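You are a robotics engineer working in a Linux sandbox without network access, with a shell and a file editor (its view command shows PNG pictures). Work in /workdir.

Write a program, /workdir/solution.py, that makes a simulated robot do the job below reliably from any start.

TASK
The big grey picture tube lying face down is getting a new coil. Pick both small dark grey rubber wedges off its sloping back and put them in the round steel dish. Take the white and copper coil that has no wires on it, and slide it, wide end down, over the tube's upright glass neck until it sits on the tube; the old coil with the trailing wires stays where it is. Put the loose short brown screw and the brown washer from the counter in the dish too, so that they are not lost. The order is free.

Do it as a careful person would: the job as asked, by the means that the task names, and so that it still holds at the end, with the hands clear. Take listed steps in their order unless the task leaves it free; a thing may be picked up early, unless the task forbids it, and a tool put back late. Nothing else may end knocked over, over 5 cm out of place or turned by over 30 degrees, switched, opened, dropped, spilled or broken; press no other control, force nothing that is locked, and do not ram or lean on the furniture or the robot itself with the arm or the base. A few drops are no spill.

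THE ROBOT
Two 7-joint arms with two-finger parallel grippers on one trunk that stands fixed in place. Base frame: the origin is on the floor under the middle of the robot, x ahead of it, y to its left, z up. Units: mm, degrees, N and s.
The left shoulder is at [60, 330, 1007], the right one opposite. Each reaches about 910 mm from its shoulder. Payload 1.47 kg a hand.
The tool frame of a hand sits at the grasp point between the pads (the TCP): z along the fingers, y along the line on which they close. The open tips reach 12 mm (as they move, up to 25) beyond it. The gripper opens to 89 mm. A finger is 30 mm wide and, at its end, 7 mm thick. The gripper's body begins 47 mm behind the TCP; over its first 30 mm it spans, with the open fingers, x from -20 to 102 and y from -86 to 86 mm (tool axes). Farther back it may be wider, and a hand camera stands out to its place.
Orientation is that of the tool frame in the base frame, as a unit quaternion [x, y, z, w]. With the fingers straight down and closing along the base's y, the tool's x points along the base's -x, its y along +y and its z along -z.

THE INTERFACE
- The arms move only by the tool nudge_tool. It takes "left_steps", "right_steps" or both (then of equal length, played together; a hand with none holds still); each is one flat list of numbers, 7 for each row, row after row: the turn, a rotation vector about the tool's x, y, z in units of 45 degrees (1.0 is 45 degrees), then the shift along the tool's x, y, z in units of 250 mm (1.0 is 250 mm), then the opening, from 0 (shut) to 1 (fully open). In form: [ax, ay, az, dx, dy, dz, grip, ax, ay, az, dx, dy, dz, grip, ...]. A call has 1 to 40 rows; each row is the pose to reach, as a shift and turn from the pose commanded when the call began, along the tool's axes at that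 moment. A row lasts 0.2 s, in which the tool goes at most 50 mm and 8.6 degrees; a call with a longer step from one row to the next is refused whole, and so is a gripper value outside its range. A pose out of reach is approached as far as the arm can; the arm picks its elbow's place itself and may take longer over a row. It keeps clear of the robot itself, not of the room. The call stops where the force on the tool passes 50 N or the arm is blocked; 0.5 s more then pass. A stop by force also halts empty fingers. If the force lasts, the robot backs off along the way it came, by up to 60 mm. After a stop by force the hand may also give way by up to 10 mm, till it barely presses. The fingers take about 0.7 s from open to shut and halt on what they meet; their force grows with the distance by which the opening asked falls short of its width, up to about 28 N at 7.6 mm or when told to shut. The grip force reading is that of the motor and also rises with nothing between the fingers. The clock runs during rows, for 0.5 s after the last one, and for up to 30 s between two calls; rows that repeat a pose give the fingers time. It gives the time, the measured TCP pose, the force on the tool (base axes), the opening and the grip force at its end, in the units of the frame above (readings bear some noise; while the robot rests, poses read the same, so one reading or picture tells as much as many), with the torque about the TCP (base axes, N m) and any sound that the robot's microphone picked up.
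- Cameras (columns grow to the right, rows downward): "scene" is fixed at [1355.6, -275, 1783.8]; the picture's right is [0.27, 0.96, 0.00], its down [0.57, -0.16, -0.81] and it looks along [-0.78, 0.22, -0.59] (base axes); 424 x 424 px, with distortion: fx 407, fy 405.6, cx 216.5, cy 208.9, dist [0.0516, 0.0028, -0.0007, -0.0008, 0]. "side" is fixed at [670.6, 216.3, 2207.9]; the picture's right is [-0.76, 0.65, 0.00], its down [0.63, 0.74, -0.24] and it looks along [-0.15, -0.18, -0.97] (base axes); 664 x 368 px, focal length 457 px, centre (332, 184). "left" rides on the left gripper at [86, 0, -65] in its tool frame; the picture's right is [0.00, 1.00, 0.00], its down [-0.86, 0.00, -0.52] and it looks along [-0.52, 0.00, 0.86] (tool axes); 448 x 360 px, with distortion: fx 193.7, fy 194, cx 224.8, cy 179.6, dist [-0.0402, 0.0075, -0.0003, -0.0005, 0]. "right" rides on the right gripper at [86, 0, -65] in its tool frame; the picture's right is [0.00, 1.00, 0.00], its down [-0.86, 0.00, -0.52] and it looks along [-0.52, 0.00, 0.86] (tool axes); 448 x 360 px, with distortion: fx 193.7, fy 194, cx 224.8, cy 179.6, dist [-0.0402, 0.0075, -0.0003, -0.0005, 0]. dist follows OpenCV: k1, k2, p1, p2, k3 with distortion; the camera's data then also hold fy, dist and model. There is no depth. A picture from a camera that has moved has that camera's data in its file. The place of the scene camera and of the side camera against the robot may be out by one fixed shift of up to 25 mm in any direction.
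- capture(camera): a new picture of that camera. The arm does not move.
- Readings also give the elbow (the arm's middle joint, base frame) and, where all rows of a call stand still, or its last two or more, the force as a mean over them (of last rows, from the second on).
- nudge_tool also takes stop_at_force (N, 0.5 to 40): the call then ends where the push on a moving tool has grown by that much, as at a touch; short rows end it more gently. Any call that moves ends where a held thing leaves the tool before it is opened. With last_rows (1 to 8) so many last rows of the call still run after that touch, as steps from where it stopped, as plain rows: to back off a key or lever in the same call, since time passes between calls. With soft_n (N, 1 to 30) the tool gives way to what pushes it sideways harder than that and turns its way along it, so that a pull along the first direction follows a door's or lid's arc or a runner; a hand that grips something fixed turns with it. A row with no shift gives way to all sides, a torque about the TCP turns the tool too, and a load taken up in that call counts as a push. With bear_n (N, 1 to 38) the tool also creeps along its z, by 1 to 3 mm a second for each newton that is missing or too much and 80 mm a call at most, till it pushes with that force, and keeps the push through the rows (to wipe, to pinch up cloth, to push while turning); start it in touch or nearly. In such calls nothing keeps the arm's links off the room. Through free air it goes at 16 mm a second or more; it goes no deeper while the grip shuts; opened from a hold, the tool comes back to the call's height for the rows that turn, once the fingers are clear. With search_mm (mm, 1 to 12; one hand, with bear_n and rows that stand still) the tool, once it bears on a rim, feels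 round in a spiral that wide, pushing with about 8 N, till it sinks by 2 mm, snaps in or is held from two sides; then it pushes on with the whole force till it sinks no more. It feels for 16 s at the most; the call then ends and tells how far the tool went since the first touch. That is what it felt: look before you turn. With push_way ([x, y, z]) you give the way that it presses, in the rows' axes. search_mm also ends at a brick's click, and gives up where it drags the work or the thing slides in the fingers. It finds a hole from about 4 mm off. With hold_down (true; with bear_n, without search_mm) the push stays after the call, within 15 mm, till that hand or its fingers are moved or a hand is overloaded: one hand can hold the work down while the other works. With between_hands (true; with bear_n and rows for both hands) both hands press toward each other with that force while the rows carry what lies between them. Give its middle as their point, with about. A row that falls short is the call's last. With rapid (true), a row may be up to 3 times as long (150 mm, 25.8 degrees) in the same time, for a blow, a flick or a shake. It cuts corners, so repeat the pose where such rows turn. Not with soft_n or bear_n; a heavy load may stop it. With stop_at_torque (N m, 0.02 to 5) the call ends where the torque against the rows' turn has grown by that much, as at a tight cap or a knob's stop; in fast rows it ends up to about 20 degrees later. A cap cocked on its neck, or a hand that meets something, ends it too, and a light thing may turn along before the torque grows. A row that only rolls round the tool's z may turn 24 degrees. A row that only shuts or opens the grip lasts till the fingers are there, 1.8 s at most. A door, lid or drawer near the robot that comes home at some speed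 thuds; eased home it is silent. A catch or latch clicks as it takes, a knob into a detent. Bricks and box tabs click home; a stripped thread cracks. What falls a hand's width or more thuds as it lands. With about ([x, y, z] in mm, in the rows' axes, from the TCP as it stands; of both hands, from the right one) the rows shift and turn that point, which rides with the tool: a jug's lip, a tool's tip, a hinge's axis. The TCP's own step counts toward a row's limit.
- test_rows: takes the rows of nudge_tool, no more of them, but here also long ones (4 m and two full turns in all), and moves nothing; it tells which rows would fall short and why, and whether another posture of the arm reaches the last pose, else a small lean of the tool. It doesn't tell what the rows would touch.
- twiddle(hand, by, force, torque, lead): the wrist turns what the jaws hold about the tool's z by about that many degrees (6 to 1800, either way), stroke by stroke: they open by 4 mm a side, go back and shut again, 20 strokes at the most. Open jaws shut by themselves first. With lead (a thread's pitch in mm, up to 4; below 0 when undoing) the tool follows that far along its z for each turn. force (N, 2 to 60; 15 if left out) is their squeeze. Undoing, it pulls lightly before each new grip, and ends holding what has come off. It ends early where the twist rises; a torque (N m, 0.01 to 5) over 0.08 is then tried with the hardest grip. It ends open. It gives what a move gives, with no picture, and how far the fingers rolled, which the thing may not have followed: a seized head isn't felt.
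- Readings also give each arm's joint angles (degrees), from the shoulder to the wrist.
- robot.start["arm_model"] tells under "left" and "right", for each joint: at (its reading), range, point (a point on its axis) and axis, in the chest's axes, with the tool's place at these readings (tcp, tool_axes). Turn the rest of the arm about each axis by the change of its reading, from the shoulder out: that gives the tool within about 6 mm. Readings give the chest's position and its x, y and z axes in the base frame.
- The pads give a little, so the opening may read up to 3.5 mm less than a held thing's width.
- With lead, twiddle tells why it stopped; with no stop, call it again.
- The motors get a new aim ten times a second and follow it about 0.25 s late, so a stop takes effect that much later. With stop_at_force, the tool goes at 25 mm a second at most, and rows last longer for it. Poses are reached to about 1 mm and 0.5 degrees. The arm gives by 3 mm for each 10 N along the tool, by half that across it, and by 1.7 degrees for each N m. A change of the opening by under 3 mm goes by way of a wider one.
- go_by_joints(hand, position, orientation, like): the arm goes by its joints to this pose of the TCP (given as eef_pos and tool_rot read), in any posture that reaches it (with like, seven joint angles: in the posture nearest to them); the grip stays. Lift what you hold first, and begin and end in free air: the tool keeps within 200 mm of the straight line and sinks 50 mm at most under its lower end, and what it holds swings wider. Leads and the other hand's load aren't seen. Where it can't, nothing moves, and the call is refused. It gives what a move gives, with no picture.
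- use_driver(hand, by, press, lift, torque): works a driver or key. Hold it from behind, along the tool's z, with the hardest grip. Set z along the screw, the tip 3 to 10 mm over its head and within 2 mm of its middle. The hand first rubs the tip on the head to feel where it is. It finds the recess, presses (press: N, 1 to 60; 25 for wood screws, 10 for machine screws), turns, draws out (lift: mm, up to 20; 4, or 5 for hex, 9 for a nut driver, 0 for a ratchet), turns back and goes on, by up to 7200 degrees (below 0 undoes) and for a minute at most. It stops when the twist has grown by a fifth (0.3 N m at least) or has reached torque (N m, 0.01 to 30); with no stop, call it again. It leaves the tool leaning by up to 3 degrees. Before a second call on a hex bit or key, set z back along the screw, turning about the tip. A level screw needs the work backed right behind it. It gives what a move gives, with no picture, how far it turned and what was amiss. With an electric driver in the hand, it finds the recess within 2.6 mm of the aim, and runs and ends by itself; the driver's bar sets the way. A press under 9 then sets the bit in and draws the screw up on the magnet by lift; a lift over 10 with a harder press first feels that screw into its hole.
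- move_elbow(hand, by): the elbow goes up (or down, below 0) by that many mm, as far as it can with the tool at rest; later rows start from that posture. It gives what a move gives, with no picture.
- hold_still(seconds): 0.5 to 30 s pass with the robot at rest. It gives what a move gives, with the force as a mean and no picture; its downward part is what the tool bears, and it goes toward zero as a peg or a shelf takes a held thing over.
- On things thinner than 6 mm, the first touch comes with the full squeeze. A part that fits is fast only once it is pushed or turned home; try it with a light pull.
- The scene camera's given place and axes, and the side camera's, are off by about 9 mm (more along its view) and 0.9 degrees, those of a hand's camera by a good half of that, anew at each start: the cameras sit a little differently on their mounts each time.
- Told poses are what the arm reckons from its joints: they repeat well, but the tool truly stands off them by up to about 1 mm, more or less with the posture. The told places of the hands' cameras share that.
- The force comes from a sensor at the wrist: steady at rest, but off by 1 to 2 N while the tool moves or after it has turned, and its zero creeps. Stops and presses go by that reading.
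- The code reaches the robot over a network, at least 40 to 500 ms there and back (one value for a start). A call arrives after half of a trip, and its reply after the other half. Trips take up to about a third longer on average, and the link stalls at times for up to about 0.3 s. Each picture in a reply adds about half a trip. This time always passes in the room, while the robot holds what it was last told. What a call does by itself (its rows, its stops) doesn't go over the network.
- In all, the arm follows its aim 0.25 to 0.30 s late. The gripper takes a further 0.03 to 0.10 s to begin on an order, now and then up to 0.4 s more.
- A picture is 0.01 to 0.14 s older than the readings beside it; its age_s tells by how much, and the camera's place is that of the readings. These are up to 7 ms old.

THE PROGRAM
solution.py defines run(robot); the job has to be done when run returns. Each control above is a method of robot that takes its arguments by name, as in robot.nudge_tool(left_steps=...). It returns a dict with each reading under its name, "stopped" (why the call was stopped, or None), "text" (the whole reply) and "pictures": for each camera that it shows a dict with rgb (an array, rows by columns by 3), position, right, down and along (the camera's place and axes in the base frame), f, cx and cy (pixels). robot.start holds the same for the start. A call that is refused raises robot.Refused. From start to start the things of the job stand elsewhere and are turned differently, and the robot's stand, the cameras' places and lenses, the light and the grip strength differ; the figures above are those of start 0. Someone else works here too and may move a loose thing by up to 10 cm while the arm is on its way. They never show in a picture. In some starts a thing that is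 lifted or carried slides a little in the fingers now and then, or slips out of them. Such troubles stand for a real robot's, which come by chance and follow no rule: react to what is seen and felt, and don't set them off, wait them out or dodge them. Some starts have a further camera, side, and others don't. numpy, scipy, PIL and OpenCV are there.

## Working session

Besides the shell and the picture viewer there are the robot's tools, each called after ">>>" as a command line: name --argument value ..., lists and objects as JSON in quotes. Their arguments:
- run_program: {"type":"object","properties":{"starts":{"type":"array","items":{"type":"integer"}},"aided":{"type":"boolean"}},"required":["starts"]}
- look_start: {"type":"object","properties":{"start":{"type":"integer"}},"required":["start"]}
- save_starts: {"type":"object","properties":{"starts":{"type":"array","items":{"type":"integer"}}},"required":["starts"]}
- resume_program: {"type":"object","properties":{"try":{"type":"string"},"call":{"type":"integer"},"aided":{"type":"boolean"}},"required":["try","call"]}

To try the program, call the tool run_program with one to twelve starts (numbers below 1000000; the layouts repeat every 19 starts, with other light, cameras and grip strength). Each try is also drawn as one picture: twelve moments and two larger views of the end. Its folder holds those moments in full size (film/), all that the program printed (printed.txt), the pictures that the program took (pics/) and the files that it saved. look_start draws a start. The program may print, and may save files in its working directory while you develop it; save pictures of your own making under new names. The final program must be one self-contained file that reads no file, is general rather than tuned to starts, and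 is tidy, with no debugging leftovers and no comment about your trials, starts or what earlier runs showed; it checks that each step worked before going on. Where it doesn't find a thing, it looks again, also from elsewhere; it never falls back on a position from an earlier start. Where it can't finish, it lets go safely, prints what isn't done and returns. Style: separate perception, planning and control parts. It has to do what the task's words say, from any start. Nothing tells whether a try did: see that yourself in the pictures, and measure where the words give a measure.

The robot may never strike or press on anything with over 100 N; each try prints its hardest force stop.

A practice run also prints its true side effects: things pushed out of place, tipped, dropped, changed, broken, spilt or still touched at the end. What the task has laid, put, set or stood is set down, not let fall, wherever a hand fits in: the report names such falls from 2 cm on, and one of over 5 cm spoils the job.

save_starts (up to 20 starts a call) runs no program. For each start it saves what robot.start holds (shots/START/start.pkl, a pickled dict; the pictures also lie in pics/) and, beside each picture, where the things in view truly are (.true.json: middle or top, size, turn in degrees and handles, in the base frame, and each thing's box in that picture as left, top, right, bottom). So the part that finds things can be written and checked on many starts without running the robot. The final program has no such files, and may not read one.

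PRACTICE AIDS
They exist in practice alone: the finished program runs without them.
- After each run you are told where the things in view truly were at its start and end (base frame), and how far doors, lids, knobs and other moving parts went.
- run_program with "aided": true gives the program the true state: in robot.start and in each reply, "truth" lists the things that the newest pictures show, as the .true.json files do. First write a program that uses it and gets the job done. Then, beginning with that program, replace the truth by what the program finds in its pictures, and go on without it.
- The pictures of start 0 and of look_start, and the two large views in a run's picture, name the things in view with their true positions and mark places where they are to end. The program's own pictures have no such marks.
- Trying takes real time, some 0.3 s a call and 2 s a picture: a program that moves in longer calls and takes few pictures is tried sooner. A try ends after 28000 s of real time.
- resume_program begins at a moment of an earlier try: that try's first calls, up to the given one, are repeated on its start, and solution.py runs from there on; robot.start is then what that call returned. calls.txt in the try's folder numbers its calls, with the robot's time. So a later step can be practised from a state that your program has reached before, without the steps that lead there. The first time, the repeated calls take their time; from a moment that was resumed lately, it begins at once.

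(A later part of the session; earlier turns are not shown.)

```bash
cd /workdir && cat src/e_plan.py
```

```text
# ======================================================================================
# Planning
# ======================================================================================

SHOULDERS = {"left": np.array([60.0, 330.0, 1007.0]), "right": np.array([60.0, -330.0, 1007.0])}
UPPER_ARM, FOREARM, WRIST_BACK, WRIST_ASIDE = 298.0, 351.0, 247.0, 76.0
GRASP_OPENING = {"brass": 46.0, "wedge": 42.0, "coil": 73.0}
RELEASE_GAP = {"brass": 9.0, "wedge": 9.0, "coil": 18.0}


def other_hand(hand):
    return HANDS[1 - HANDS.index(hand)]


def balls(x, y, z, radius):
    """Spheres (x, y, z, radius) that fill a box, rounding off its edges."""
    lines = [np.linspace(low + radius, high - radius, int(np.ceil((high - low) / radius / 1.3)) - 1)
             if high - low > 2.7 * radius else [(low + high) / 2] for low, high in (x, y, z)]
    return np.array([(*centre, radius) for centre in itertools.product(*lines)])


HAND_BALLS = np.vstack([balls((-38, 42), (-53, 53), (-150, -47), 22),
                        balls((-68, -30), (-22, 22), (-122, -73), 13),
                        balls((40, 102), (-22, 22), (-130, -60), 14),
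                        [(0, 0, -z, 48) for z in (175, 210, 247)]])
NO_LOAD = np.zeros((0, 4))


def finger_balls(opening):
    half, tip = opening / 2, tip_reach(opening)
    one = np.vstack([balls((-15, 15), (half, half + 8), (tip - 16, tip), 4),
                     balls((-15, 15), (half, half + 14), (tip - 42, tip - 12), 7),
                     balls((-16, 16), (half + 2, half + 36), (-66, tip - 40), 13)])
    return np.vstack([one, one * [1, -1, 1, 1]])


def arm_balls(hand, pose):
    """Spheres for wrist and forearm with the elbow up, and how much reach the arm has to spare."""
    shoulder, along = SHOULDERS[hand], pose.R[:, 2]
    flange = pose.p - WRIST_BACK * along
    outward = heading(azimuth_of(flange - shoulder))
    aside = unit(outward - (outward @ along) * along)
    wrist = flange - WRIST_ASIDE * aside
    span, line = np.linalg.norm(wrist - shoulder), unit(wrist - shoulder)
    foot = (span ** 2 + UPPER_ARM ** 2 - FOREARM ** 2) / (2 * span)
    rise = np.sqrt(max(UPPER_ARM ** 2 - foot ** 2, 0.0))
    elbow = shoulder + foot * line + rise * unit(UP - line[2] * line)
    centres = [*np.linspace(wrist, elbow, 7), *(wrist + k * np.cross(along, aside) for k in (-50, 50))]
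    return np.column_stack([centres, np.full(len(centres), 55.0)]), UPPER_ARM + FOREARM - span


class Obstacles:
    """Distances to everything on the counter, but for one thing that is to be taken."""

    LEVELS = np.arange(0.0, NECK_HEIGHT + 7.0, 7.0)

    def __init__(self, scene, without=None):
        self.grid, self.counter = scene.grid, scene.counter
        heights = np.maximum(scene.tube, scene.clutter)
        solids = [(scene.dish, (0, 60, 62, 75, 76), (DISH_FLOOR, DISH_FLOOR, DISH_RIM, DISH_RIM, 0))]
        for thing in scene.things + scene.fitted:
            if thing is not without:
                solids.append((thing.foot, *self._outline(thing, thing.foot[2] - scene.counter)))
        for middle, radii, tops in solids:
            heights = np.maximum(heights, np.interp(self.grid.distance_from(middle), radii, tops))
        cells = [cv2.distanceTransform(np.uint8(heights < level - 3.5), cv2.DIST_L2, 5) for level in self.LEVELS]
        self.aside = self.grid.cell * np.minimum(np.dstack(cells), 1000.0)
        self.inland = self.grid.cell * ndimage.distance_transform_edt(scene.extent)

    @staticmethod
    def _outline(thing, foot):
        if thing.kind == "coil":
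            tops = foot + np.array([COIL_TOP, COIL_TOP, 95, 30, 20])
            return (0, 25, 57, 70, COIL_RADIUS, COIL_RADIUS + 1), (*tops, 0)
        radius = WEDGE_LENGTH / 2 if thing.kind == "wedge" else 13.0
        return (radius, radius + 1), (foot + 20, 0)

    def gap(self, spheres, over=-np.inf):
        """The least distance from any of some spheres to an obstacle that stands over a height."""
        above = np.maximum(spheres[:, 2:3] - self.counter - self.LEVELS, 0.0)
        distances = np.hypot(self.aside[self.grid.index(spheres)], above)
        distances = distances[:, self.counter + self.LEVELS > over].min(1, initial=1000.0)
        return float(np.min(distances - spheres[:, 3]))

    def room(self, hand, pose, fingers, load=NO_LOAD, touching=False):
        """The gaps that the fingers (with their load) and the rest of the arm have, and spare reach.

        Fingers that are touching down need no gap from what they stand on.
        """
        arm, spare = arm_balls(hand, pose)
        R = pose.R

        def placed(spheres):
            return np.column_stack([pose.p + spheres[:, :3] @ R.T, spheres[:, 3]])

        fingers = placed(np.vstack([fingers, load]))
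        return (self.gap(fingers, fingers[:, 2].min() + 8.0 if touching else -np.inf),
                self.gap(np.vstack([placed(HAND_BALLS), arm])), spare)


@dataclass(frozen=True)
class Approach:
    """A way to bring a hand down on something: from far by near, then along way into contact."""
    hand: str
    contact: Pose
    way: np.ndarray
    opening: float
    cost: float = 0.0
    stand_off: float = 36.0

    def shifted(self, by):
        return replace(self, contact=self.contact.shifted(by))

    @property
    def near(self):
        return self.contact.shifted(-self.stand_off * self.way)

    @property
    def far(self):
        return self.near.shifted(-90.0 * self.contact.R[:, 2])


@dataclass(frozen=True)
class Hold:
    """A thing in a hand."""
    hand: str
    kind: str
    foot: np.ndarray  # the middle of its underside, in the tool frame
    tilt: float       # the tool's tilt at which it is level
    turned: float     # its azimuth less the tool's
    width: float

    @classmethod
    def of(cls, hand, thing, pose, width):
        turned = wrapped(thing.azimuth - pose.azimuth)
        return cls(hand, thing.kind, (thing.foot - pose.p) @ pose.R,
                   pose.tilt - thing.slope * np.cos(np.radians(turned)), turned, width)

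    def balls(self):
        if self.kind != "coil":
            return np.array([(*self.foot, 22.0)])
        level = np.array([(*(60 * heading(a) + 21 * UP), 23.0) for a in range(0, 360, 30)]
                         + [(0, 0, 60, 58.0)])
        return np.column_stack([self.foot + level[:, :3] @ tool_axes(0.0, self.tilt), level[:, 3]])


def cheapest(approaches, obstacles):
    """The approach that is in reach and clear at the least cost, tight spots counted in; or None."""
    best = None
    for approach in sorted(approaches, key=lambda a: a.cost):
        if best and approach.cost >= best.cost:
            break
        fingers, risk = finger_balls(approach.opening), 0.0
        for pose in (approach.contact, approach.near, approach.far):
            finger_gap, arm_gap, spare = obstacles.room(approach.hand, pose, fingers,
                                                        touching=pose is approach.contact)
            ease = min(finger_gap / 6.0, arm_gap / 20.0, (spare - 4.0) / 25.0, 1.0)
            risk = max(risk, 4.0 * (1 - ease) ** 2 if ease > 0.1 else np.inf)
            if np.isinf(risk):
                break
        if approach.cost + risk < (best.cost if best else np.inf):
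            best = replace(approach, cost=approach.cost + risk)
    return best


def azimuths_for(hand, place, widest, step):
    """Azimuths round the arm's own direction to a place, each with a cost for its twist."""
    toward = azimuth_of(place - SHOULDERS[hand])
    return [(toward + twist, 0.6 * (twist / widest) ** 2)
            for twist in np.arange(-widest, widest + 1, step) if abs(toward + twist) < 175]


def grasps(hand, thing):
    """The ways to put a hand's open fingers either side of a thing, down on what lies under them."""
    opening = GRASP_OPENING[thing.kind]

    def approach(azimuth, tilt, corner, cost, way=None):
        pose = Pose(corner, azimuth, tilt)
        pose = pose.shifted(-pose.R @ (-15.0, 0.0, tip_reach(opening)))
        return Approach(hand, pose, pose.R[:, 2] if way is None else way, opening, cost)

    if thing.kind == "coil":
        return [approach(azimuth, tilt, thing.foot + COIL_BOARD * UP + 1.5 * heading(azimuth),
                         cost + abs(tilt - 60) / 8, -UP)
                for azimuth, cost in azimuths_for(hand, thing.foot, 36, 12) for tilt in (55, 60, 65)]
    if thing.kind == "brass":
        return [approach(azimuth, tilt, thing.foot - behind * heading(azimuth), cost + tilt / 12)
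                for azimuth, cost in azimuths_for(hand, thing.foot, 135, 15)
                for tilt, behind in ((0, 15), (6, 10), (12, 5), (20, 3), (30, 2))]
    found, toward = [], azimuth_of(thing.foot - SHOULDERS[hand])
    for sense, behind in ((1, 13.0), (-1, 8.0)):
        azimuth, slope = wrapped(thing.azimuth + 90 * (1 - sense)), sense * thing.slope
        corner = thing.foot - behind * (heading(azimuth) + np.tan(np.radians(slope)) * UP)
        found += [approach(azimuth, slope + lean, corner,
                           abs(lean - 20) / 20 + abs(azimuth - toward) / 90 + (sense < 0))
                  for lean in (0, 10, 20, 28, 36, 42) if abs(azimuth - toward) < 135]
    return found


def set_downs(hold, spot, widest=36, step=12):
    """The ways to set a held thing down with its foot on a spot."""
    leans = {"coil": (0,), "brass": (0, -12, 12, 24), "wedge": (0, -10, -20, 10, 20)}[hold.kind]
    opening, found = hold.width + RELEASE_GAP[hold.kind], []
    for (azimuth, cost), lean in itertools.product(azimuths_for(hold.hand, spot, widest, step), leans):
        pose = Pose(spot, azimuth, hold.tilt + lean)
        pose = pose.shifted(-pose.R @ hold.foot)
        pose = pose.shifted(max(spot[2] + tip_drop(opening, pose.tilt) - pose.p[2], 0.0) * UP)
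        found.append(Approach(hold.hand, pose, -UP, opening, cost + abs(lean) / 20,
                              25.0 if hold.kind == "coil" else 48.0))
    return found


def plan_storing(hold, scene, obstacles):
    """Set a thing on the dish's floor: off the middle, to leave room, and beside what lies there."""
    taken = np.any([DISH_GRID.distance_from((0, 0)) > 64, *scene.contents.values()], axis=0)
    free, found = ndimage.distance_transform_edt(~taken), []
    along = (-12, 0, 12) if hold.kind == "wedge" else (-3, 3)
    for offset in [r * heading(a) for r in (16, 26) for a in range(0, 360, 30)] + [np.zeros(3)]:
        for approach in set_downs(hold, scene.dish + offset + DISH_FLOOR * UP, 60, 30):
            pose, half = approach.contact, approach.opening / 2 + 7
            tips = np.array([(x, y, tip_reach(approach.opening))
                             for x in (-15, 0, 15) for y in (-half, half)]) @ pose.R.T + pose.p - scene.dish
            if np.hypot(tips[:, 0], tips[:, 1]).max() > DISH_ROOM:
                continue
            own = offset + np.outer(along, heading(pose.azimuth + hold.turned))
            gap = min(free[DISH_GRID.index(own)].min() - 10, free[DISH_GRID.index(tips)].min(), 6.0)
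            cost = approach.cost + (6.0 - gap) / 4 - np.linalg.norm(offset) / 26
            found.append(replace(approach, cost=cost))
    return cheapest(found, obstacles)


def plan_dish_view(scene, turned):
    """An approach from whose far pose an empty hand sees into the dish, turned by about an angle."""
    spot = scene.dish + 40.0 * UP
    views = [Approach(hand, Pose(spot, azimuth + turned, tilt), -UP, 30.0, cost + tilt / 20, 48.0)
             for hand in HANDS for azimuth, cost in azimuths_for(hand, spot, 45, 15) for tilt in (0, 20)]
    return cheapest(views, Obstacles(scene))


def plan_seating(hold, scene, obstacles):
    """Bring the coil over the neck; its contact pose has the coil's foot just over the neck's tip."""
    over = [replace(approach, stand_off=0.0) for approach in set_downs(hold, scene.neck + 22 * UP)]
    return cheapest(over, obstacles)


def plan_standing(hold, scene, obstacles, taker, near):
    """Set a thing on a free spot of the counter, near a place, from which a given hand can take it."""
    grid, radius = scene.grid, COIL_RADIUS if hold.kind == "coil" else 45.0
    free = np.minimum(obstacles.aside[..., 1], obstacles.inland)
    reach = np.maximum(*(grid.distance_from(SHOULDERS[hand]) for hand in (hold.hand, taker)))
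    costs = (np.maximum(radius + 35 - free, 0) / 20 + np.maximum(reach, 550) / 200
             + grid.distance_from(near) / 600)
    costs, best = np.where(free > radius + 8, costs, np.inf), None
    for _ in range(40):
        cell = np.unravel_index(np.argmin(costs), costs.shape)
        if np.isinf(costs[cell]) or (best and costs[cell] > best.cost):
            break
        spot = at_height(grid.place(cell), scene.counter)
        put = cheapest(set_downs(hold, spot), obstacles)
        take = put and cheapest(grasps(taker, Thing(hold.kind, spot, put.contact.azimuth + hold.turned)),
                                obstacles)
        if take and (best is None or put.cost + take.cost + costs[cell] < best.cost):
            best = replace(put, cost=put.cost + take.cost + costs[cell])
        costs[grid.distance_from(spot) < 25] = np.inf
    return best


def plan_delivery(hold, scene, obstacles):
    return (plan_seating if hold.kind == "coil" else plan_storing)(hold, scene, obstacles)


def plan_taking(thing, scene, tried=()):
    """The best grasp, by a hand that can also deliver the thing if there is one; or None.

    Grasps like those that were tried in vain count as dearer.
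    """
    obstacles, options = Obstacles(scene, thing), []
    for hand in HANDS:
        fresh = [replace(grasp, cost=grasp.cost + sum(
            0.7 for old in tried if old.hand == hand and old.contact.steps_to(grasp.contact, 60, 8) < 1))
            for grasp in grasps(hand, thing)]
        grasp = cheapest(fresh, obstacles)
        if grasp:
            hold = Hold.of(hand, thing, grasp.contact, GRASP_OPENING[thing.kind] - 19)
            delivery = plan_delivery(hold, scene, obstacles)
            options.append((grasp.cost + (delivery.cost if delivery else 20.0), grasp))
    return min(options, key=lambda option: option[0])[1] if options else None


def plan_route(hand, start, goal, obstacles, opening):
    """The shortest clear way of an empty hand among straight, arched and drawn-in ones; or None."""
    fingers = finger_balls(opening)

    def ease(pose):
        finger_gap, arm_gap, spare = obstacles.room(hand, pose, fingers)
        return np.array([min(finger_gap, arm_gap), spare])

    def via(share, rise, draw, turned):
        p = start.toward(goal, share).p
        p = at_height(p, max(start.p[2], goal.p[2]) + rise) - draw * heading(azimuth_of(p - SHOULDERS[hand]))
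        return replace(start.toward(goal, turned), p=p)

    routes = [[]]
    for rise, draw in itertools.product((-100, 0, 50, 100, 170), (0, 70, 150, 250)):
        routes += [[via(share, rise, draw, share)] for share in (0.0, 0.3, 0.5, 0.7, 1.0)]
        routes += [[via(a, rise, draw, 0.0), via(b, rise, draw, 1.0)] for a, b in ((0, 1), (0.2, 0.8))]
    routes = [[start, *vias, goal] for vias in routes
              if all(pose.p[2] >= min(start.p[2], goal.p[2]) for pose in vias)]
    routes.sort(key=length_of)
    ends = ease(start), ease(goal)
    for wanted in ((45.0, 20.0), (25.0, 8.0), (10.0, 4.0)):
        def passable(pose):
            least = [end - 2.0 + 0.25 * np.linalg.norm(pose.p - at.p) * np.array([1.0, 0.0])
                     for end, at in zip(ends, (start, goal))]
            return np.all(ease(pose) >= np.min([wanted, *least], axis=0))

        for route in routes:
            if all(passable(pose) for pose in spaced(route, 20, 6)):
                return route[1:]
    return None


def length_of(route):
    return np.linalg.norm(np.diff([pose.p for pose in route], axis=0), axis=1).sum()


def plan_carry(hold, start, goal, obstacles):
    """A short way that keeps a load low over what lies under it, and over the counter; or None."""
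    fingers, load = finger_balls(hold.width), hold.balls()

    def ease(pose):
        return np.array(obstacles.room(hold.hand, pose, fingers, load))

    wanted = np.clip(np.minimum(ease(start), ease(goal))[:2] - 1.0, (12.0, 12.0), (20.0, 30.0))

    def lowest_clear(pose):
        low, high = min(start.p[2], goal.p[2]) - 4.0, obstacles.counter + 560.0
        while high - low > 4.0:
            middle = (low + high) / 2
            clear = np.all(ease(replace(pose, p=at_height(pose.p, middle)))[:2] >= wanted)
            low, high = (low, middle) if clear else (middle, high)
        return high

    shares = np.linspace(0, 1, 2 + int(start.steps_to(goal, 15, 6)))
    span, aside = apart(start.p, goal.p), heading(azimuth_of(goal.p - start.p) + 90)
    best, least = None, np.inf
    for bend in (0.0, 0.15, -0.15, 0.3, -0.3):
        track = [start.toward(goal, s).shifted(4 * s * (1 - s) * bend * span * aside) for s in shares]
        z = np.array([lowest_clear(pose) for pose in track])
        z = np.max(z - 3.0 * span * np.abs(shares[:, None] - shares), axis=1)
        z = np.minimum(np.maximum.accumulate(np.maximum(z, start.p[2] * (shares == 0))),
                       np.maximum.accumulate(np.maximum(z, goal.p[2] * (shares == 1))[::-1])[::-1])
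        route = [start, *(replace(pose, p=at_height(pose.p, h)) for pose, h in zip(track, z)), goal]
        places = np.array([pose.p for pose in track])
        cost = length_of(route) + 10 * np.maximum(40 - obstacles.inland[obstacles.grid.index(places)], 0).mean()
        if cost < least and all(ease(pose)[2] > 3.0 for pose in route):
            best, least = route[1:], cost
    return best
```

```bash
cd /workdir && cat src/f_arm.py src/g_job.py; cat dev/debug.py dev/edit.py dev/ld.py dev/lg.sh
```

```text
# ======================================================================================
# Control
# ======================================================================================

ELBOW_UP = [0.0, -46.0, 0.0, 114.0, 0.0, 68.0, 0.0]
HELD_WIDTH = {"wedge": (8.0, 25.0), "brass": (3.0, 31.0), "coil": (33.0, 67.0)}


class Setback(Exception):
    """A step did not work as planned."""


class Slip(Setback):
    """A thing has left the fingers."""

    def __init__(self, kind, place):
        super().__init__(f"the {NAMES[kind]} slipped out of the fingers")
        self.drop = kind, place


class Arm:
    """One arm with its gripper and camera. Every move is checked and raises Setback if it fails."""

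    def __init__(self, robot, hand):
        self.robot, self.hand, self.reply = robot, hand, robot.start
        self.asked_opening = FULL_OPENING
        self.mount, self.tint = np.zeros(6), np.ones(3)
        self.hold = None
        self.way_out = []  # poses that lead from among the things back to free air

    def read(self, name):
        return np.asarray(self.reply[f"{self.hand}_{name}"], float)

    @property
    def opening(self):
        return float(self.read("opening"))

    @property
    def pose(self):
        _, across, along = Rotation.from_quat(self.read("tool_rot")).as_matrix().T
        ahead = unit(np.cross(UP, across))
        return Pose(self.read("eef_pos"), azimuth_of(ahead), np.degrees(np.arctan2(along @ ahead, -along[2])))

    def look(self):
        view = View(self.hand, self.robot.capture(camera=self.hand)["pictures"][self.hand], self.opening)
        view.set_mount(self.mount)
        view.set_tint(self.tint)
        return view

    def unfold(self, pose):
        """Go to a pose in the elbow-up posture that the planning assumes."""
        self.reply = self.robot.go_by_joints(hand=self.hand, position=pose.p.tolist(), like=ELBOW_UP,
                                             orientation=Rotation.from_matrix(pose.R).as_quat().tolist())
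        self._arrive(pose, self.reply["stopped"])

    def reaches(self, poses):
        return not any("fall short" in key for key in self.robot.test_rows(**self._steps(poses)))

    def glide(self, route, step=40.0, flowing=False):
        """Go through some poses in free air, easing into each, or flowing through to the last."""
        route = [self.pose, *route]
        legs = [route] if flowing else zip(route, route[1:])
        stopped = self._nudge([pose for leg in legs for pose in spaced(leg, step, 7.5, eased=True) + [leg[-1]]])
        self._arrive(route[-1], stopped)

    def feel(self, *route, force=4.0, step=3.0):
        """Go slowly through some poses; True if a touch or a pull ended the move."""
        stopped = self._nudge(spaced([self.pose, *route], step, 2.0) + [route[-1]], stop_at_force=force)
        if stopped and ("force" in stopped or "blocked" in stopped):
            return True
        self._arrive(route[-1], stopped)
        return False

    def creep(self, goal):
        """Go slowly to a pose close to things, on a way on which nothing should be touched."""
        if all(self.feel(goal, force=6.0, step=10.0) for _ in range(2)):
            raise Setback("something is in the hand's way")

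    def search(self, width, force):
        """Bear down and feel round in a spiral until the load sinks."""
        self._nudge([self.pose] * 3, bear_n=force, search_mm=width, push_way=(-UP @ self.pose.R).tolist())

    def grip(self, opening):
        self.asked_opening = opening
        self.reply = self.robot.nudge_tool(**{f"{self.hand}_steps": [0.0] * 6 + [opening / FULL_OPENING]})

    def _steps(self, poses):
        p, R = self.read("eef_pos"), Rotation.from_quat(self.read("tool_rot")).as_matrix()
        rows = [[*turn_between(R, pose.R) / (np.pi / 4), *(pose.p - p) @ R / 250.0,
                 self.asked_opening / FULL_OPENING] for pose in poses]
        return {f"{self.hand}_steps": np.ravel(rows).tolist()}

    def _nudge(self, poses, **options):
        """Play rows; returns why they stopped, if they did."""
        for first in range(0, len(poses), 40):
            self.reply = self.robot.nudge_tool(**self._steps(poses[first:first + 40]), **options)
            stopped = self.reply["stopped"]
            trace("  ", self.hand[0], self.pose.p, round(self.pose.azimuth), round(self.pose.tilt), self.opening, self.read("force"), (stopped or "")[:90])
            if self.hold and ("left the tool" in (stopped or "")
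                              or self.opening < HELD_WIDTH[self.hold.kind][0]):
                kind, self.hold = self.hold.kind, None
                raise Slip(kind, self.pose.p)
            if stopped:
                return stopped
        return None

    def _arrive(self, goal, stopped):
        """Make up for a small lag at the end of a move, and check that the hand is there."""
        if not stopped and 1 < self.pose.steps_to(goal, 6.0, 3.0) < 5:
            stopped = self._nudge(spaced([self.pose, goal], 10.0, 3.0) + [goal] * 2)
        if stopped or self.pose.steps_to(goal, 6.0, 3.0) > 1:
            raise Setback(f"the {self.hand} hand did not arrive: {stopped or 'out of reach'}")


def poses(*rows):
    return [Pose(np.array(row[:3], float), *row[3:]) for row in rows]


ELBOW_UP = [0.0, -46.0, 0.0, 114.0, 0.0, 68.0, 0.0]
PARKED = dict(zip(HANDS, poses((360, 400, 1350, 0, 45), (360, -400, 1350, 0, 45))))
LOOKOUTS = [  # high over the counter; successive surveys take these sets in turn
    {"left": poses((400, 330, 1330, 0, 45), (480, 110, 1330, 35, 48),
                   (540, 300, 1330, 0, 25), (460, 480, 1330, -40, 55)),
     "right": poses((400, -330, 1330, 0, 45), (520, -110, 1320, -35, 42),
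                    (620, -260, 1290, 5, 28), (470, -480, 1300, 45, 55))},
    {"left": poses((430, 220, 1330, 20, 48), (480, 40, 1320, -25, 40),
                   (560, 180, 1330, -5, 30), (520, 420, 1340, -15, 35)),
     "right": poses((430, -420, 1300, 15, 38), (580, -380, 1280, -10, 30),
                    (540, -130, 1300, 5, 25), (470, -160, 1320, 40, 48))}]
WORK_AREA = Grid((380, -750), (1100, 700), 3.0)
WANTED = {"wedge": 2, "brass": 2, "coil": 1}
NAMES = {"wedge": "rubber wedge", "brass": "screw or washer", "coil": "coil"}
HELD_WIDTH = {"wedge": (8.0, 25.0), "brass": (3.0, 31.0), "coil": (33.0, 67.0)}
TIP_PLAY = {"wedge": 2.5, "brass": 0.8, "coil": 3.5}  # the tips advance as the fingers shut
MOST_SETBACKS = 6  # for each kind of thing


class Job:
    """The order of the work, and what to do when a step fails."""

    def __init__(self, robot):
        self.arms = {hand: Arm(robot, hand) for hand in HANDS}
        self.scene, self.surveys, self.refused = None, 0, robot.Refused
        self.setbacks = dict.fromkeys(WANTED, 0)
        self.grasps = []  # all that were tried, the latest last

    # ---- looking ----

    def survey(self):
        """Look over the counter with both hands and find all that is still to be moved."""
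        views = []
        for arm in self.arms.values():
            self.park(arm)
        for hand, arm in self.arms.items():
            if not arm.hold:
                arm.grip(0.0)
            for pose in LOOKOUTS[self.surveys % len(LOOKOUTS)][hand]:
                arm.glide([pose], 48.0)
                views.append(arm.look())
            arm.glide([PARKED[hand]], 48.0)
        self.surveys += 1
        scene = self.scene or self.set_up(views)
        middle, scene.things = (650.0, -100.0), []
        if scene.stored or self.grasps:
            scene.fitted = find_fitted_coil(views, scene)
        if not scene.fitted:
            scene.things = find_coil(views, scene, middle, 480)
        dish = find_dish(views, scene, middle, 480)
        if dish is None:
            raise Setback("the dish is not in sight")
        scene.dish = dish
        if self.scene is None:
            map_counter(views, scene)
            self.scene = scene
        for kind in ("wedge", "brass"):
            if self.missing(kind):
                found = [thing for thing in FINDERS[kind](views, scene, middle, 580)
                         if min(apart(thing.foot, shoulder) for shoulder in SHOULDERS.values()) < 880]
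                scene.things += found[:self.missing(kind)]

    def set_up(self, views):
        """Calibrate the cameras on the first views, and find the counter and the tube."""
        for view in views:
            view.set_mount(np.zeros(6))
        mounts, features = calibrate(views)
        counter = counter_height(features)
        for hand, arm in self.arms.items():
            own = [view for view in views if view.hand == hand]
            arm.mount, arm.tint = mounts[hand], counter_tint(own, WORK_AREA.points(counter))
            for view in own:
                view.set_tint(arm.tint)
        tube = find_tube(views, WORK_AREA, counter)
        if tube is None:
            raise Setback("the tube's neck is not in sight")
        trace("counter", counter, "neck", tube[0])
        return Scene(WORK_AREA, counter, *tube)

    def find_again(self, arm, thing):
        """Correct a thing's place from a close look; returns the shift, and whether it was moved."""
        others = [other for other in self.scene.of_kind(thing.kind) if other is not thing]
        found = [seen for seen in FINDERS[thing.kind]([arm.look()], self.scene, thing.foot, 125)
                 if all(apart(seen.foot, other.foot) > 12 for other in others)]
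        if not found:
            raise Setback(f"the {NAMES[thing.kind]} is not where it was seen")
        seen = min(found, key=lambda seen: apart(seen.foot, thing.foot))
        shift, turned = seen.foot - thing.foot, wrapped(seen.azimuth - thing.azimuth)
        thing.foot, thing.azimuth, thing.slope = seen.foot, seen.azimuth, seen.slope
        return shift, np.linalg.norm(shift) > 7 or abs(turned) > 10

    def find_collar(self, arm, view):
        """Measure how the coil lies in the hand; returns the middle of its collar's top."""
        pose = arm.pose
        expected = pose.p + pose.R @ arm.hold.foot + COIL_TOP * UP
        top, score = fit_round([view], COLLAR, expected, 12, 7.5, 0.5)
        trace("collar", top - expected, score)
        if score < 0.4:
            raise Setback("the coil's collar is not in sight between the fingers")
        arm.hold = replace(arm.hold, foot=(top - COIL_TOP * UP - pose.p) @ pose.R)
        return top

    # ---- getting about ----

    def travel(self, arm, goal):
        load = arm.hold.balls() if arm.hold else NO_LOAD
        route = plan_route(arm.hand, arm.pose, goal, Obstacles(self.scene), arm.opening, load)
        if route is None:
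            raise Setback(f"the {arm.hand} hand has no clear way")
        arm.glide(route, 30.0 if arm.hold else 45.0)

    def back_out(self, arm):
        route, arm.way_out = arm.way_out, []
        if route:
            arm.glide(route, 20.0)

    def park(self, arm):
        self.back_out(arm)
        if arm.pose.steps_to(PARKED[arm.hand], 10, 5) > 1:
            self.travel(arm, PARKED[arm.hand]) if self.scene else arm.glide([PARKED[arm.hand]])

    def go_in(self, arm, approach):
        arm.way_out = [approach.far]
        arm.creep(approach.near)
        arm.way_out = [approach.near, approach.far]

    def touch_down(self, arm, approach, early, late):
        """Go on from near until a touch, which has to come about where it is expected."""
        touched = arm.feel(approach.contact.shifted((late + 3) * approach.way))
        beyond = (arm.pose.p - approach.contact.p) @ approach.way
        trace("touch", touched, beyond)
        if not touched or not -early < beyond < late:
            raise Setback(f"the touch came {beyond:+.0f} mm from where it was expected" if touched
                          else "nothing was felt where a touch was expected")

    # ---- the steps of the job ----

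    def aim_at(self, thing):
        """Bring an open hand near a thing, looking again until it is where the grasp expects it."""
        for _ in range(4):
            grasp = plan_taking(thing, self.scene, self.grasps)
            if grasp is None:
                raise Setback(f"no hand can get at the {NAMES[thing.kind]}")
            arm = self.arms[grasp.hand]
            trace("grasp", thing.kind, grasp.hand, grasp.contact.p, grasp.contact.azimuth, grasp.contact.tilt, grasp.cost)
            self.park(self.arms[other_hand(grasp.hand)])
            arm.grip(grasp.opening)
            self.travel(arm, grasp.far)
            if not arm.reaches([grasp.near, grasp.contact]):
                self.grasps.append(grasp)
                continue
            shift, moved = self.find_again(arm, thing)
            if moved:
                continue
            grasp = grasp.shifted(shift)
            self.go_in(arm, grasp)
            shift, moved = self.find_again(arm, thing)
            if not moved:
                return arm, grasp.shifted(shift)
            self.back_out(arm)
        raise Setback(f"the {NAMES[thing.kind]} does not stay in reach")

    def take(self, thing):
        arm, grasp = self.aim_at(thing)
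        self.grasps.append(grasp)
        arm.glide([grasp.near])
        self.touch_down(arm, grasp, early=8.0, late=10.0)
        play = -TIP_PLAY[thing.kind] * grasp.way
        arm.glide([arm.pose.shifted(play)])
        arm.grip(0.0)
        least, most = HELD_WIDTH[thing.kind]
        trace("held", arm.opening)
        if not least < arm.opening < most:
            arm.grip(grasp.opening)
            raise Setback(f"the fingers did not close on the {NAMES[thing.kind]}")
        arm.hold = Hold.of(arm.hand, thing, grasp.contact.shifted(play), arm.opening)
        self.scene.things = [other for other in self.scene.things if other is not thing]
        if thing.kind == "coil":
            arm.way_out = [arm.pose.shifted(58.0 * UP)]
        self.back_out(arm)
        if thing.kind == "coil":
            self.find_collar(arm, arm.look())

    def deliver(self, arm):
        obstacles = Obstacles(self.scene)
        approach = plan_delivery(arm.hold, self.scene, obstacles)
        if approach:
            (self.seat if arm.hold.kind == "coil" else self.store)(arm, approach)
            return
        approach = plan_handing_over(arm.hold, self.scene, obstacles)
        if approach is None:
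            raise Setback(f"there is no free spot for the {NAMES[arm.hold.kind]} that both hands reach")
        self.scene.things.append(self.set_down(arm, approach))

    def let_go(self, arm):
        """Open the hand on a thing that stands, and tell where it stands."""
        hold, pose, arm.hold = arm.hold, arm.pose, None
        arm.grip(min(arm.opening + RELEASE_GAP[hold.kind], FULL_OPENING))
        return Thing(hold.kind, pose.p + pose.R @ hold.foot, wrapped(pose.azimuth + hold.turned))

    def set_down(self, arm, approach):
        """Stand the held thing on the counter or the tube."""
        self.travel(arm, approach.near)
        arm.way_out = [approach.near]
        self.touch_down(arm, approach, early=12.0, late=12.0)
        thing = self.let_go(arm)
        arm.way_out = [approach.near, approach.far]
        self.back_out(arm)
        return replace(thing, foot=at_height(thing.foot, self.scene.counter + self.scene.tube[WORK_AREA.index(thing.foot)]))

    def store(self, arm, approach):
        """Set the held thing on the dish's floor and see that it lies there."""
        scene = self.scene
        trace("store", approach.contact.p, approach.contact.azimuth, approach.contact.tilt, approach.cost)
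        self.travel(arm, approach.far)
        dish = find_dish([arm.look()], scene, scene.dish, 125)
        if dish is None:
            raise Setback("the dish is not where it was seen")
        shift, scene.dish = dish - scene.dish, dish
        if np.linalg.norm(shift) > 8:
            return
        approach = approach.shifted(shift)
        self.go_in(arm, approach)
        self.touch_down(arm, approach, early=20.0, late=8.0)
        thing = self.let_go(arm)
        scene.stored.append((thing.kind, thing.foot - dish, thing.azimuth))
        self.back_out(arm)
        if not shows_a_thing(arm.look(), at_height(thing.foot, scene.counter + DISH_FLOOR)):
            scene.stored.pop()
            raise Setback(f"the {NAMES[thing.kind]} is not to be seen in the dish")

    def centre_on_neck(self, arm):
        """With the neck's tip just under the collar's top, shift until it is seen in its middle."""
        for _ in range(5):
            view = arm.look()
            top = self.find_collar(arm, view)
            tip, score = fit_round([view], NECK_TIP, self.scene.neck, 8, 0, 0.4)
            trace("tip", tip - top, score)
            if score < 0.35:
                raise Setback("the neck's tip is not in sight through the collar")
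            if apart(tip, top) < 0.45:
                return
            arm.glide([arm.pose.shifted(at_height(tip - top, 0.0))])

    def seat(self, arm, approach):
        """Slide the coil down the neck, and let go only once the tube bears it."""
        neck = self.scene.neck

        def with_collar(under_tip):
            pose = arm.pose
            return pose.shifted((neck[2] - under_tip - COIL_TOP - (pose.p + pose.R @ arm.hold.foot)[2]) * UP)

        def depth():
            return with_collar(0.0).p[2] - arm.pose.p[2]

        self.travel(arm, approach.contact)
        arm.glide([arm.pose.shifted(at_height(neck - self.find_collar(arm, arm.look()), 0.0))])
        arm.way_out = [arm.pose]
        for attempt in range(3):
            arm.creep(with_collar(-8.0))
            self.centre_on_neck(arm)
            touched = arm.feel(with_collar(SEATED_DEPTH + 14.0), force=5.0)
            if touched and depth() < SEATED_DEPTH / 2 and attempt > 0:
                arm.search(width=4.0, force=6.0)
                touched = arm.feel(with_collar(SEATED_DEPTH + 14.0), force=5.0)
            trace("seat", touched, depth())
            if touched and abs(depth() - SEATED_DEPTH) < 8.0:
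                break
            arm.glide([with_collar(-14.0)], 10.0)
        else:
            raise Setback("the coil does not slide down the neck")
        self.let_go(arm)
        arm.way_out = [arm.pose.shifted(-90.0 * arm.pose.R[:, 2])]
        self.back_out(arm)
        self.scene.fitted = find_fitted_coil([arm.look()], self.scene)
        if not self.scene.fitted:
            raise Setback("the coil is not to be seen on the tube")

    # ---- the whole ----

    def missing(self, kind):
        if self.scene is None:
            return WANTED[kind]
        done = [entry[0] for entry in self.scene.stored] + [coil.kind for coil in self.scene.fitted]
        return WANTED[kind] - done.count(kind)

    def advance(self, kind):
        """Do the next step for one kind of thing."""
        holding = [arm for arm in self.arms.values() if arm.hold]
        if holding:
            self.deliver(holding[0])
        elif self.scene and self.scene.of_kind(kind):
            self.take(min(self.scene.of_kind(kind), key=lambda thing: sum(
                apart(grasp.contact.p, thing.foot) < 40 for grasp in self.grasps)))
        else:
            raise Setback(f"no {NAMES[kind]} is in sight")

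    def put_back(self):
        """Stand what a hand still holds where it was taken from."""
        for arm in self.arms.values():
            if arm.hold:
                self.back_out(arm)
                self.scene.things.append(self.set_down(arm, replace(self.grasps[-1], way=-UP, stand_off=58.0)))

    def work(self):
        for hand, arm in self.arms.items():
            arm.unfold(PARKED[hand])
        stale = True
        for kind in WANTED:
            while self.missing(kind) and self.setbacks[kind] < MOST_SETBACKS:
                try:
                    if stale:
                        if kind == "coil":
                            self.put_back()
                        self.survey()
                        stale = False
                    else:
                        self.advance(kind)
                except Setback as setback:
                    print(f"Setback: {setback}.")
                    self.setbacks[kind] += 1
                    stale = True
            self.put_back()

    def finish(self):
        for step in [self.put_back] + [lambda arm=arm: self.park(arm) for arm in self.arms.values()]:
            try:
                step()
            except (Setback, self.refused) as setback:
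                print(f"While leaving: {setback}.")
        undone = [f"{self.missing(kind)} x {NAMES[kind]}" for kind in WANTED if self.missing(kind)]
        print("Not done: " + ", ".join(undone) + "." if undone else
              "Done: the coil sits on the tube; the wedges, the screw and the washer are in the dish.")


def run(robot):
    job = Job(robot)
    try:
        job.work()
    except (Setback, robot.Refused) as reason:
        print(f"Stopping: {reason}")
    job.finish()


import pickle as _pk
_n = [0]
def _look(self):
    pic = self.robot.capture(camera=self.hand)["pictures"][self.hand]
    import sys
    tag = sys._getframe(1).f_code.co_name
    _pk.dump({'pic': pic, 'rd': {k: v for k, v in self.reply.items() if k not in ('pictures', 'text')}, 'mount': self.mount, 'tint': self.tint}, open(f'snap{_n[0]:02d}_{self.hand}_{tag}.pkl', 'wb'))
    trace('snap', _n[0], tag, 't', self.reply['t']); _n[0] += 1
    view = View(self.hand, pic, self.opening)
    view.set_mount(self.mount)
    view.set_tint(self.tint)
    return view
Arm.look = _look
_finish = Job.finish
def _fin(self):
    if self.scene: _pk.dump(self.scene.__dict__ | {'grid': None, 'things': [t.__dict__ for t in self.scene.things], 'fitted': []}, open('scene.pkl', 'wb'))
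    _finish(self)
Job.finish = _fin

_print = print
def print(*a, **k):
    _print(*a, **k)
    if 'file' not in k: _print(*a, file=open('trace.txt', 'a'))
def sub(f,a,b):
    f='/workdir/src/'+f; s=open(f).read(); assert s.count(a)==1,(f,a[:60],s.count(a)); open(f,'w').write(s.replace(a,b))
def between(f,a,b,new):
    f='/workdir/src/'+f; s=open(f).read(); assert s.count(a)==1,(f,a,s.count(a)); i=s.index(a); j=s.index(b,i+1) if b else len(s); open(f,'w').write(s[:i]+new+s[j:])
import pickle,glob,json,os,sys,numpy as np
src=''.join(open(f).read() for f in sorted(glob.glob('/workdir/src/[a-z]_*.py')))
exec(compile(src,'solution_src','exec'))
def trace(*what):
    print(*[np.round(w, 2 if np.ndim(w) == 0 else 1) if isinstance(w, (float, np.floating, np.ndarray)) else w for w in what])
def truth(s):
    th={}
    for f in glob.glob(f'/workdir/shots/{s%19}/pics/*.true.json'):
        for t in json.load(open(f))['things']: th[(t['name'],tuple(t['centre']))]=t
    T={}
    for (n,c),t in sorted(th.items()): T.setdefault(n,[]).append(t)
    T['neck']=np.array(T['picture tube'][0]['centre'])+[-27,4,166]
    return T
def loadview(f,mounts=None):
    d=pickle.load(open(f,'rb')); h='left' if '_left' in os.path.basename(f) else 'right'
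    v=View(h,d['pic'],d['rd'][h+'_opening']); v.rd=d['rd']
    if mounts: v.set_mount(mounts[h])
    return v
def survey(run):
    V=[loadview(f) for f in sorted(glob.glob(run+'/*survey.pkl'))]
    c=run+'/cal.cache'
    if os.path.exists(c) and not os.environ.get('RECAL'):
        m,P=pickle.load(open(c,'rb'))
        for v in V: v.set_mount(m[v.hand])
    else:
        m,P=calibrate(V); pickle.dump((m,P),open(c,'wb'))
    return V,m,P
def sn(run): return int(run.split('start')[-1])
RUNS=sorted(glob.glob('/workdir/runs/009_*'),key=sn)
def tile(ims,nc,out='/workdir/pics/a.png'):
    ims=[np.clip(i,0,255).astype(np.uint8) for i in ims]; ims=[np.dstack([i]*3) if i.ndim==2 else i for i in ims]
    H=max(i.shape[0] for i in ims)+2;W=max(i.shape[1] for i in ims)+2
    M=np.zeros(((len(ims)+nc-1)//nc*H,nc*W,3),np.uint8)
    for k,i in enumerate(ims): M[k//nc*H:k//nc*H+i.shape[0],k%nc*W:k%nc*W+i.shape[1]]=i
    cv2.imwrite(out,M[...,::-1])
def tinted(run):
    V,m,P=survey(run); z=counter_height(P)
    g=Grid((380,-750),(1100,700),6.0); tints={}
    for h in HANDS:
        tints[h]=counter_tint([v for v in V if v.hand==h],g.points(z))
    for v in V: v.set_tint(tints[v.hand])
    return V,z,P
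r=lambda a,n=1:np.round(np.asarray(a,float),n)
np.set_printoptions(suppress=True,linewidth=200)
def lv(f):
    f=glob.glob(f if f.endswith('.pkl') else f+'*')[0]
    d=pickle.load(open(f,'rb')); h='left' if '_left' in os.path.basename(f) else 'right'
    v=View(h,d['pic'],d['rd'][h+'_opening']); v.set_mount(d['mount']); v.set_tint(d['tint']); v.rd=d['rd']; return v
def lscene(run):
    d=pickle.load(open(run+'/scene.pkl','rb')); d['grid']=WORK_AREA; d['things']=[]
    return Scene(**{k:v for k,v in d.items() if k in Scene.__dataclass_fields__ and k!='stored' and k!='contents'})
#!/bin/sh
# compact log of a run
f=/workdir/runs/$1/trace.txt; [ -f $f ] || f=/workdir/runs/$1/printed.txt
grep -v "^   [lr] \|^snap.*survey\|^brass \[1[0-9][0-9][0-9]" $f | sed 's/^snap \([0-9]*\) \([a-z_]*\) t \(.*\)/#\1/' | tr '\n' ';' | sed 's/  */ /g; s/;grasp/\ngrasp/g; s/;Setback/\n  SETBACK/g' | sed -E "s/(wedge|brass) \[[^;]* 0\.[0-2][0-9]?;//g" | cut -c1-${2:-420}
echo
```

```bash
cd /workdir; cat dev/x2.py dev/x3.py dev/t12.py dev/t10.py
```

```text
def run(robot):
    MODE = "peel"
    hand = "right" if robot.start['right_grasp_force'] > 15 and 10 < robot.start['right_opening'] < 25 else "left"
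    arm = Arm(robot, hand); arm.asked_opening = 0.0
    def show(tag):
        r = arm.reply; p = arm.pose
        print(tag, r['t'], r[hand + '_eef_pos'], round(p.azimuth, 1), round(p.tilt, 1), r[hand + '_force'], r[hand + '_moment'], r[hand + '_opening'], (r['stopped'] or '')[:70], r.get('sound', ''))
    show('start')
    p = arm.pose; a = heading(p.azimuth); s = np.cross(UP, a)
    n = np.cos(0.28) * UP - np.sin(0.28) * a
    for k in range(12):
        if MODE == 'pull': row, kw = [0, 0, 0, *(n @ p.R * 1.2 / 250), 0], {}
        if MODE == 'twist': row, kw = [*(n @ p.R * 2.5 / 45), 0, 0, 0, 0], {'about': [0, 0, 20]}
        if MODE == 'peel': row, kw = [*(s @ p.R * 2.5 / 45), 0, 0, 0, 0], {'about': ((a * 32 - 12 * UP) @ p.R).tolist()}
        arm.reply = robot.nudge_tool(**{hand + '_steps': [float(x) for x in row] * 2}, **kw)
        show(k)
        if k > 2 and np.linalg.norm(arm.read("moment")) < 0.12: break


def run(robot):
    hand = "left"
    arm = Arm(robot, hand); arm.asked_opening = 0.0
    def show(tag):
        r = arm.reply; p = arm.pose
        print(tag, r['t'], r[hand + '_eef_pos'], r[hand + '_force'], r[hand + '_moment'], r[hand + '_opening'], r[hand + '_joint angles'], (r['stopped'] or '')[:20])
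    show('start')
    p = arm.pose
    for k in range(3):
        arm.feel(Pose(np.array([515.0, -64, 936]), p.azimuth, p.tilt)); show(k)
    robot.capture(camera='scene'); arm.look()
    arm.reply = robot.nudge_tool(left_steps=[0, 0, 0, *(-UP @ arm.pose.R * 3 / 250), 0] * 3); show('press')
    arm.reply = robot.nudge_tool(left_steps=[0, 0, 0, *(-UP @ arm.pose.R * 3 / 250), 0] * 3); show('press')
exec(open('/workdir/dev/ld.py').read())
import time
trace=lambda *a:None
def d(a): return None if a is None else f"{a.hand[0]} {r(a.contact.p,0)} az{a.contact.azimuth:.0f} t{a.contact.tilt:.0f} c{a.cost:.1f}"
def rt(h,a,b,O,op,load=NO_LOAD):
    R_=plan_route(h,a,b,O,op,load); return 'NO ROUTE' if R_ is None else [r(p.p,0) for p in R_[:-1]]
PARK={'left':Pose(np.array([360,400,1350.]),0,45),'right':Pose(np.array([360,-400,1350.]),0,45)}
for run in RUNS:
    D=pickle.load(open(run+'/scene.cache','rb')); D['grid']=Grid((380,-750),(1100,700),3.0); D['things']=[Thing(**t) for t in D['things'] if t['foot'][0]<920]
    S=Scene(**D); print('== ',sn(run),'dish',r(S.dish[:2],0)); t0=time.time()
    for t in S.of_kind('wedge')+S.of_kind('brass')+S.of_kind('coil'):
      for k in range(2):
        g=plan_taking(t,S); 
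        if g is None: print('  NONE',t); break
        O=Obstacles(S,t); hold=Hold.of(g.hand,t,g.contact,{'coil':56,'wedge':19,'brass':26}[t.kind])
        p=plan_delivery(hold,S,O); q=p or plan_handing_over(hold,S,O)
        up=g.contact.shifted(62*UP) if t.kind=='coil' else g.far
        print(' ',t.kind,d(g),'->' if p else 'RELAY',d(q),rt(g.hand,PARK[g.hand],g.far,Obstacles(S),g.opening),q and rt(g.hand,up,q.near if t.kind=='coil' else q.far,O,hold.width,hold.balls()))
        S.things=[x for x in S.things if x is not t]
        if p or not q:
            if p: S.stored.append((t.kind,p.contact.p+p.contact.R@hold.foot-S.dish,p.contact.azimuth))
            break
        t=Thing(t.kind,q.contact.p+q.contact.R@hold.foot); S.things.append(t)
    print('  t %.1f'%(time.time()-t0))
exec(open('/workdir/dev/ld.py').read())
import time
ims=[]
trace=lambda *a:None
for run in RUNS:
    V,z,P=tinted(run); T=truth(sn(run)); t0=time.time()
    g=Grid((380,-750),(1100,700),3.0)
    S=Scene(g,z); S.neck,S.tube=find_tube(V,g,z)
    S.things=find_coil(V,S,(700,-150),450)
    S.dish=find_dish(V,S,(650,-150),450)
    map_counter(V,S)
    B=find_brass(V,S,(650,-150),450)
    W=find_wedges(V,S,(650,50),550)
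    e=lambda t,L:r(min((t.foot[:2]-x['centre'][:2] for x in L),key=np.linalg.norm),0)
    print(sn(run),'B',[(e(b,T['tube screw']+T['tube washer']),float(r(b.score,2))) for b in B],'W',[(e(w,T['rubber wedge']),int(w.azimuth),round(w.slope),float(r(w.score,2))) for w in W],'t %.1f'%(time.time()-t0))
    S.things+=B+W
    pickle.dump(S.__dict__|{'grid':None,'things':[t.__dict__ for t in S.things]},open(run+'/scene.cache','wb'))
    H=np.maximum(S.clutter,S.tube); im=cv2.applyColorMap(H.clip(0,255).astype(np.uint8),cv2.COLORMAP_JET)[...,::-1].copy(); im[H==0]=200; im[~S.extent]//=2
    tc=np.array(T['picture tube'][0]['centre'])
    for c,rad in ((tc+[-47,-801,0],32),(tc+[-151,-801,0],43),(S.dish,74),(S.things[0].foot,73))+tuple((t.foot,12) for t in B+W):
        cv2.circle(im,g.index(c)[::-1],int(rad/3),(0,0,0),1)
    ims.append(im[::-1,::-1])
tile(ims,3)
```

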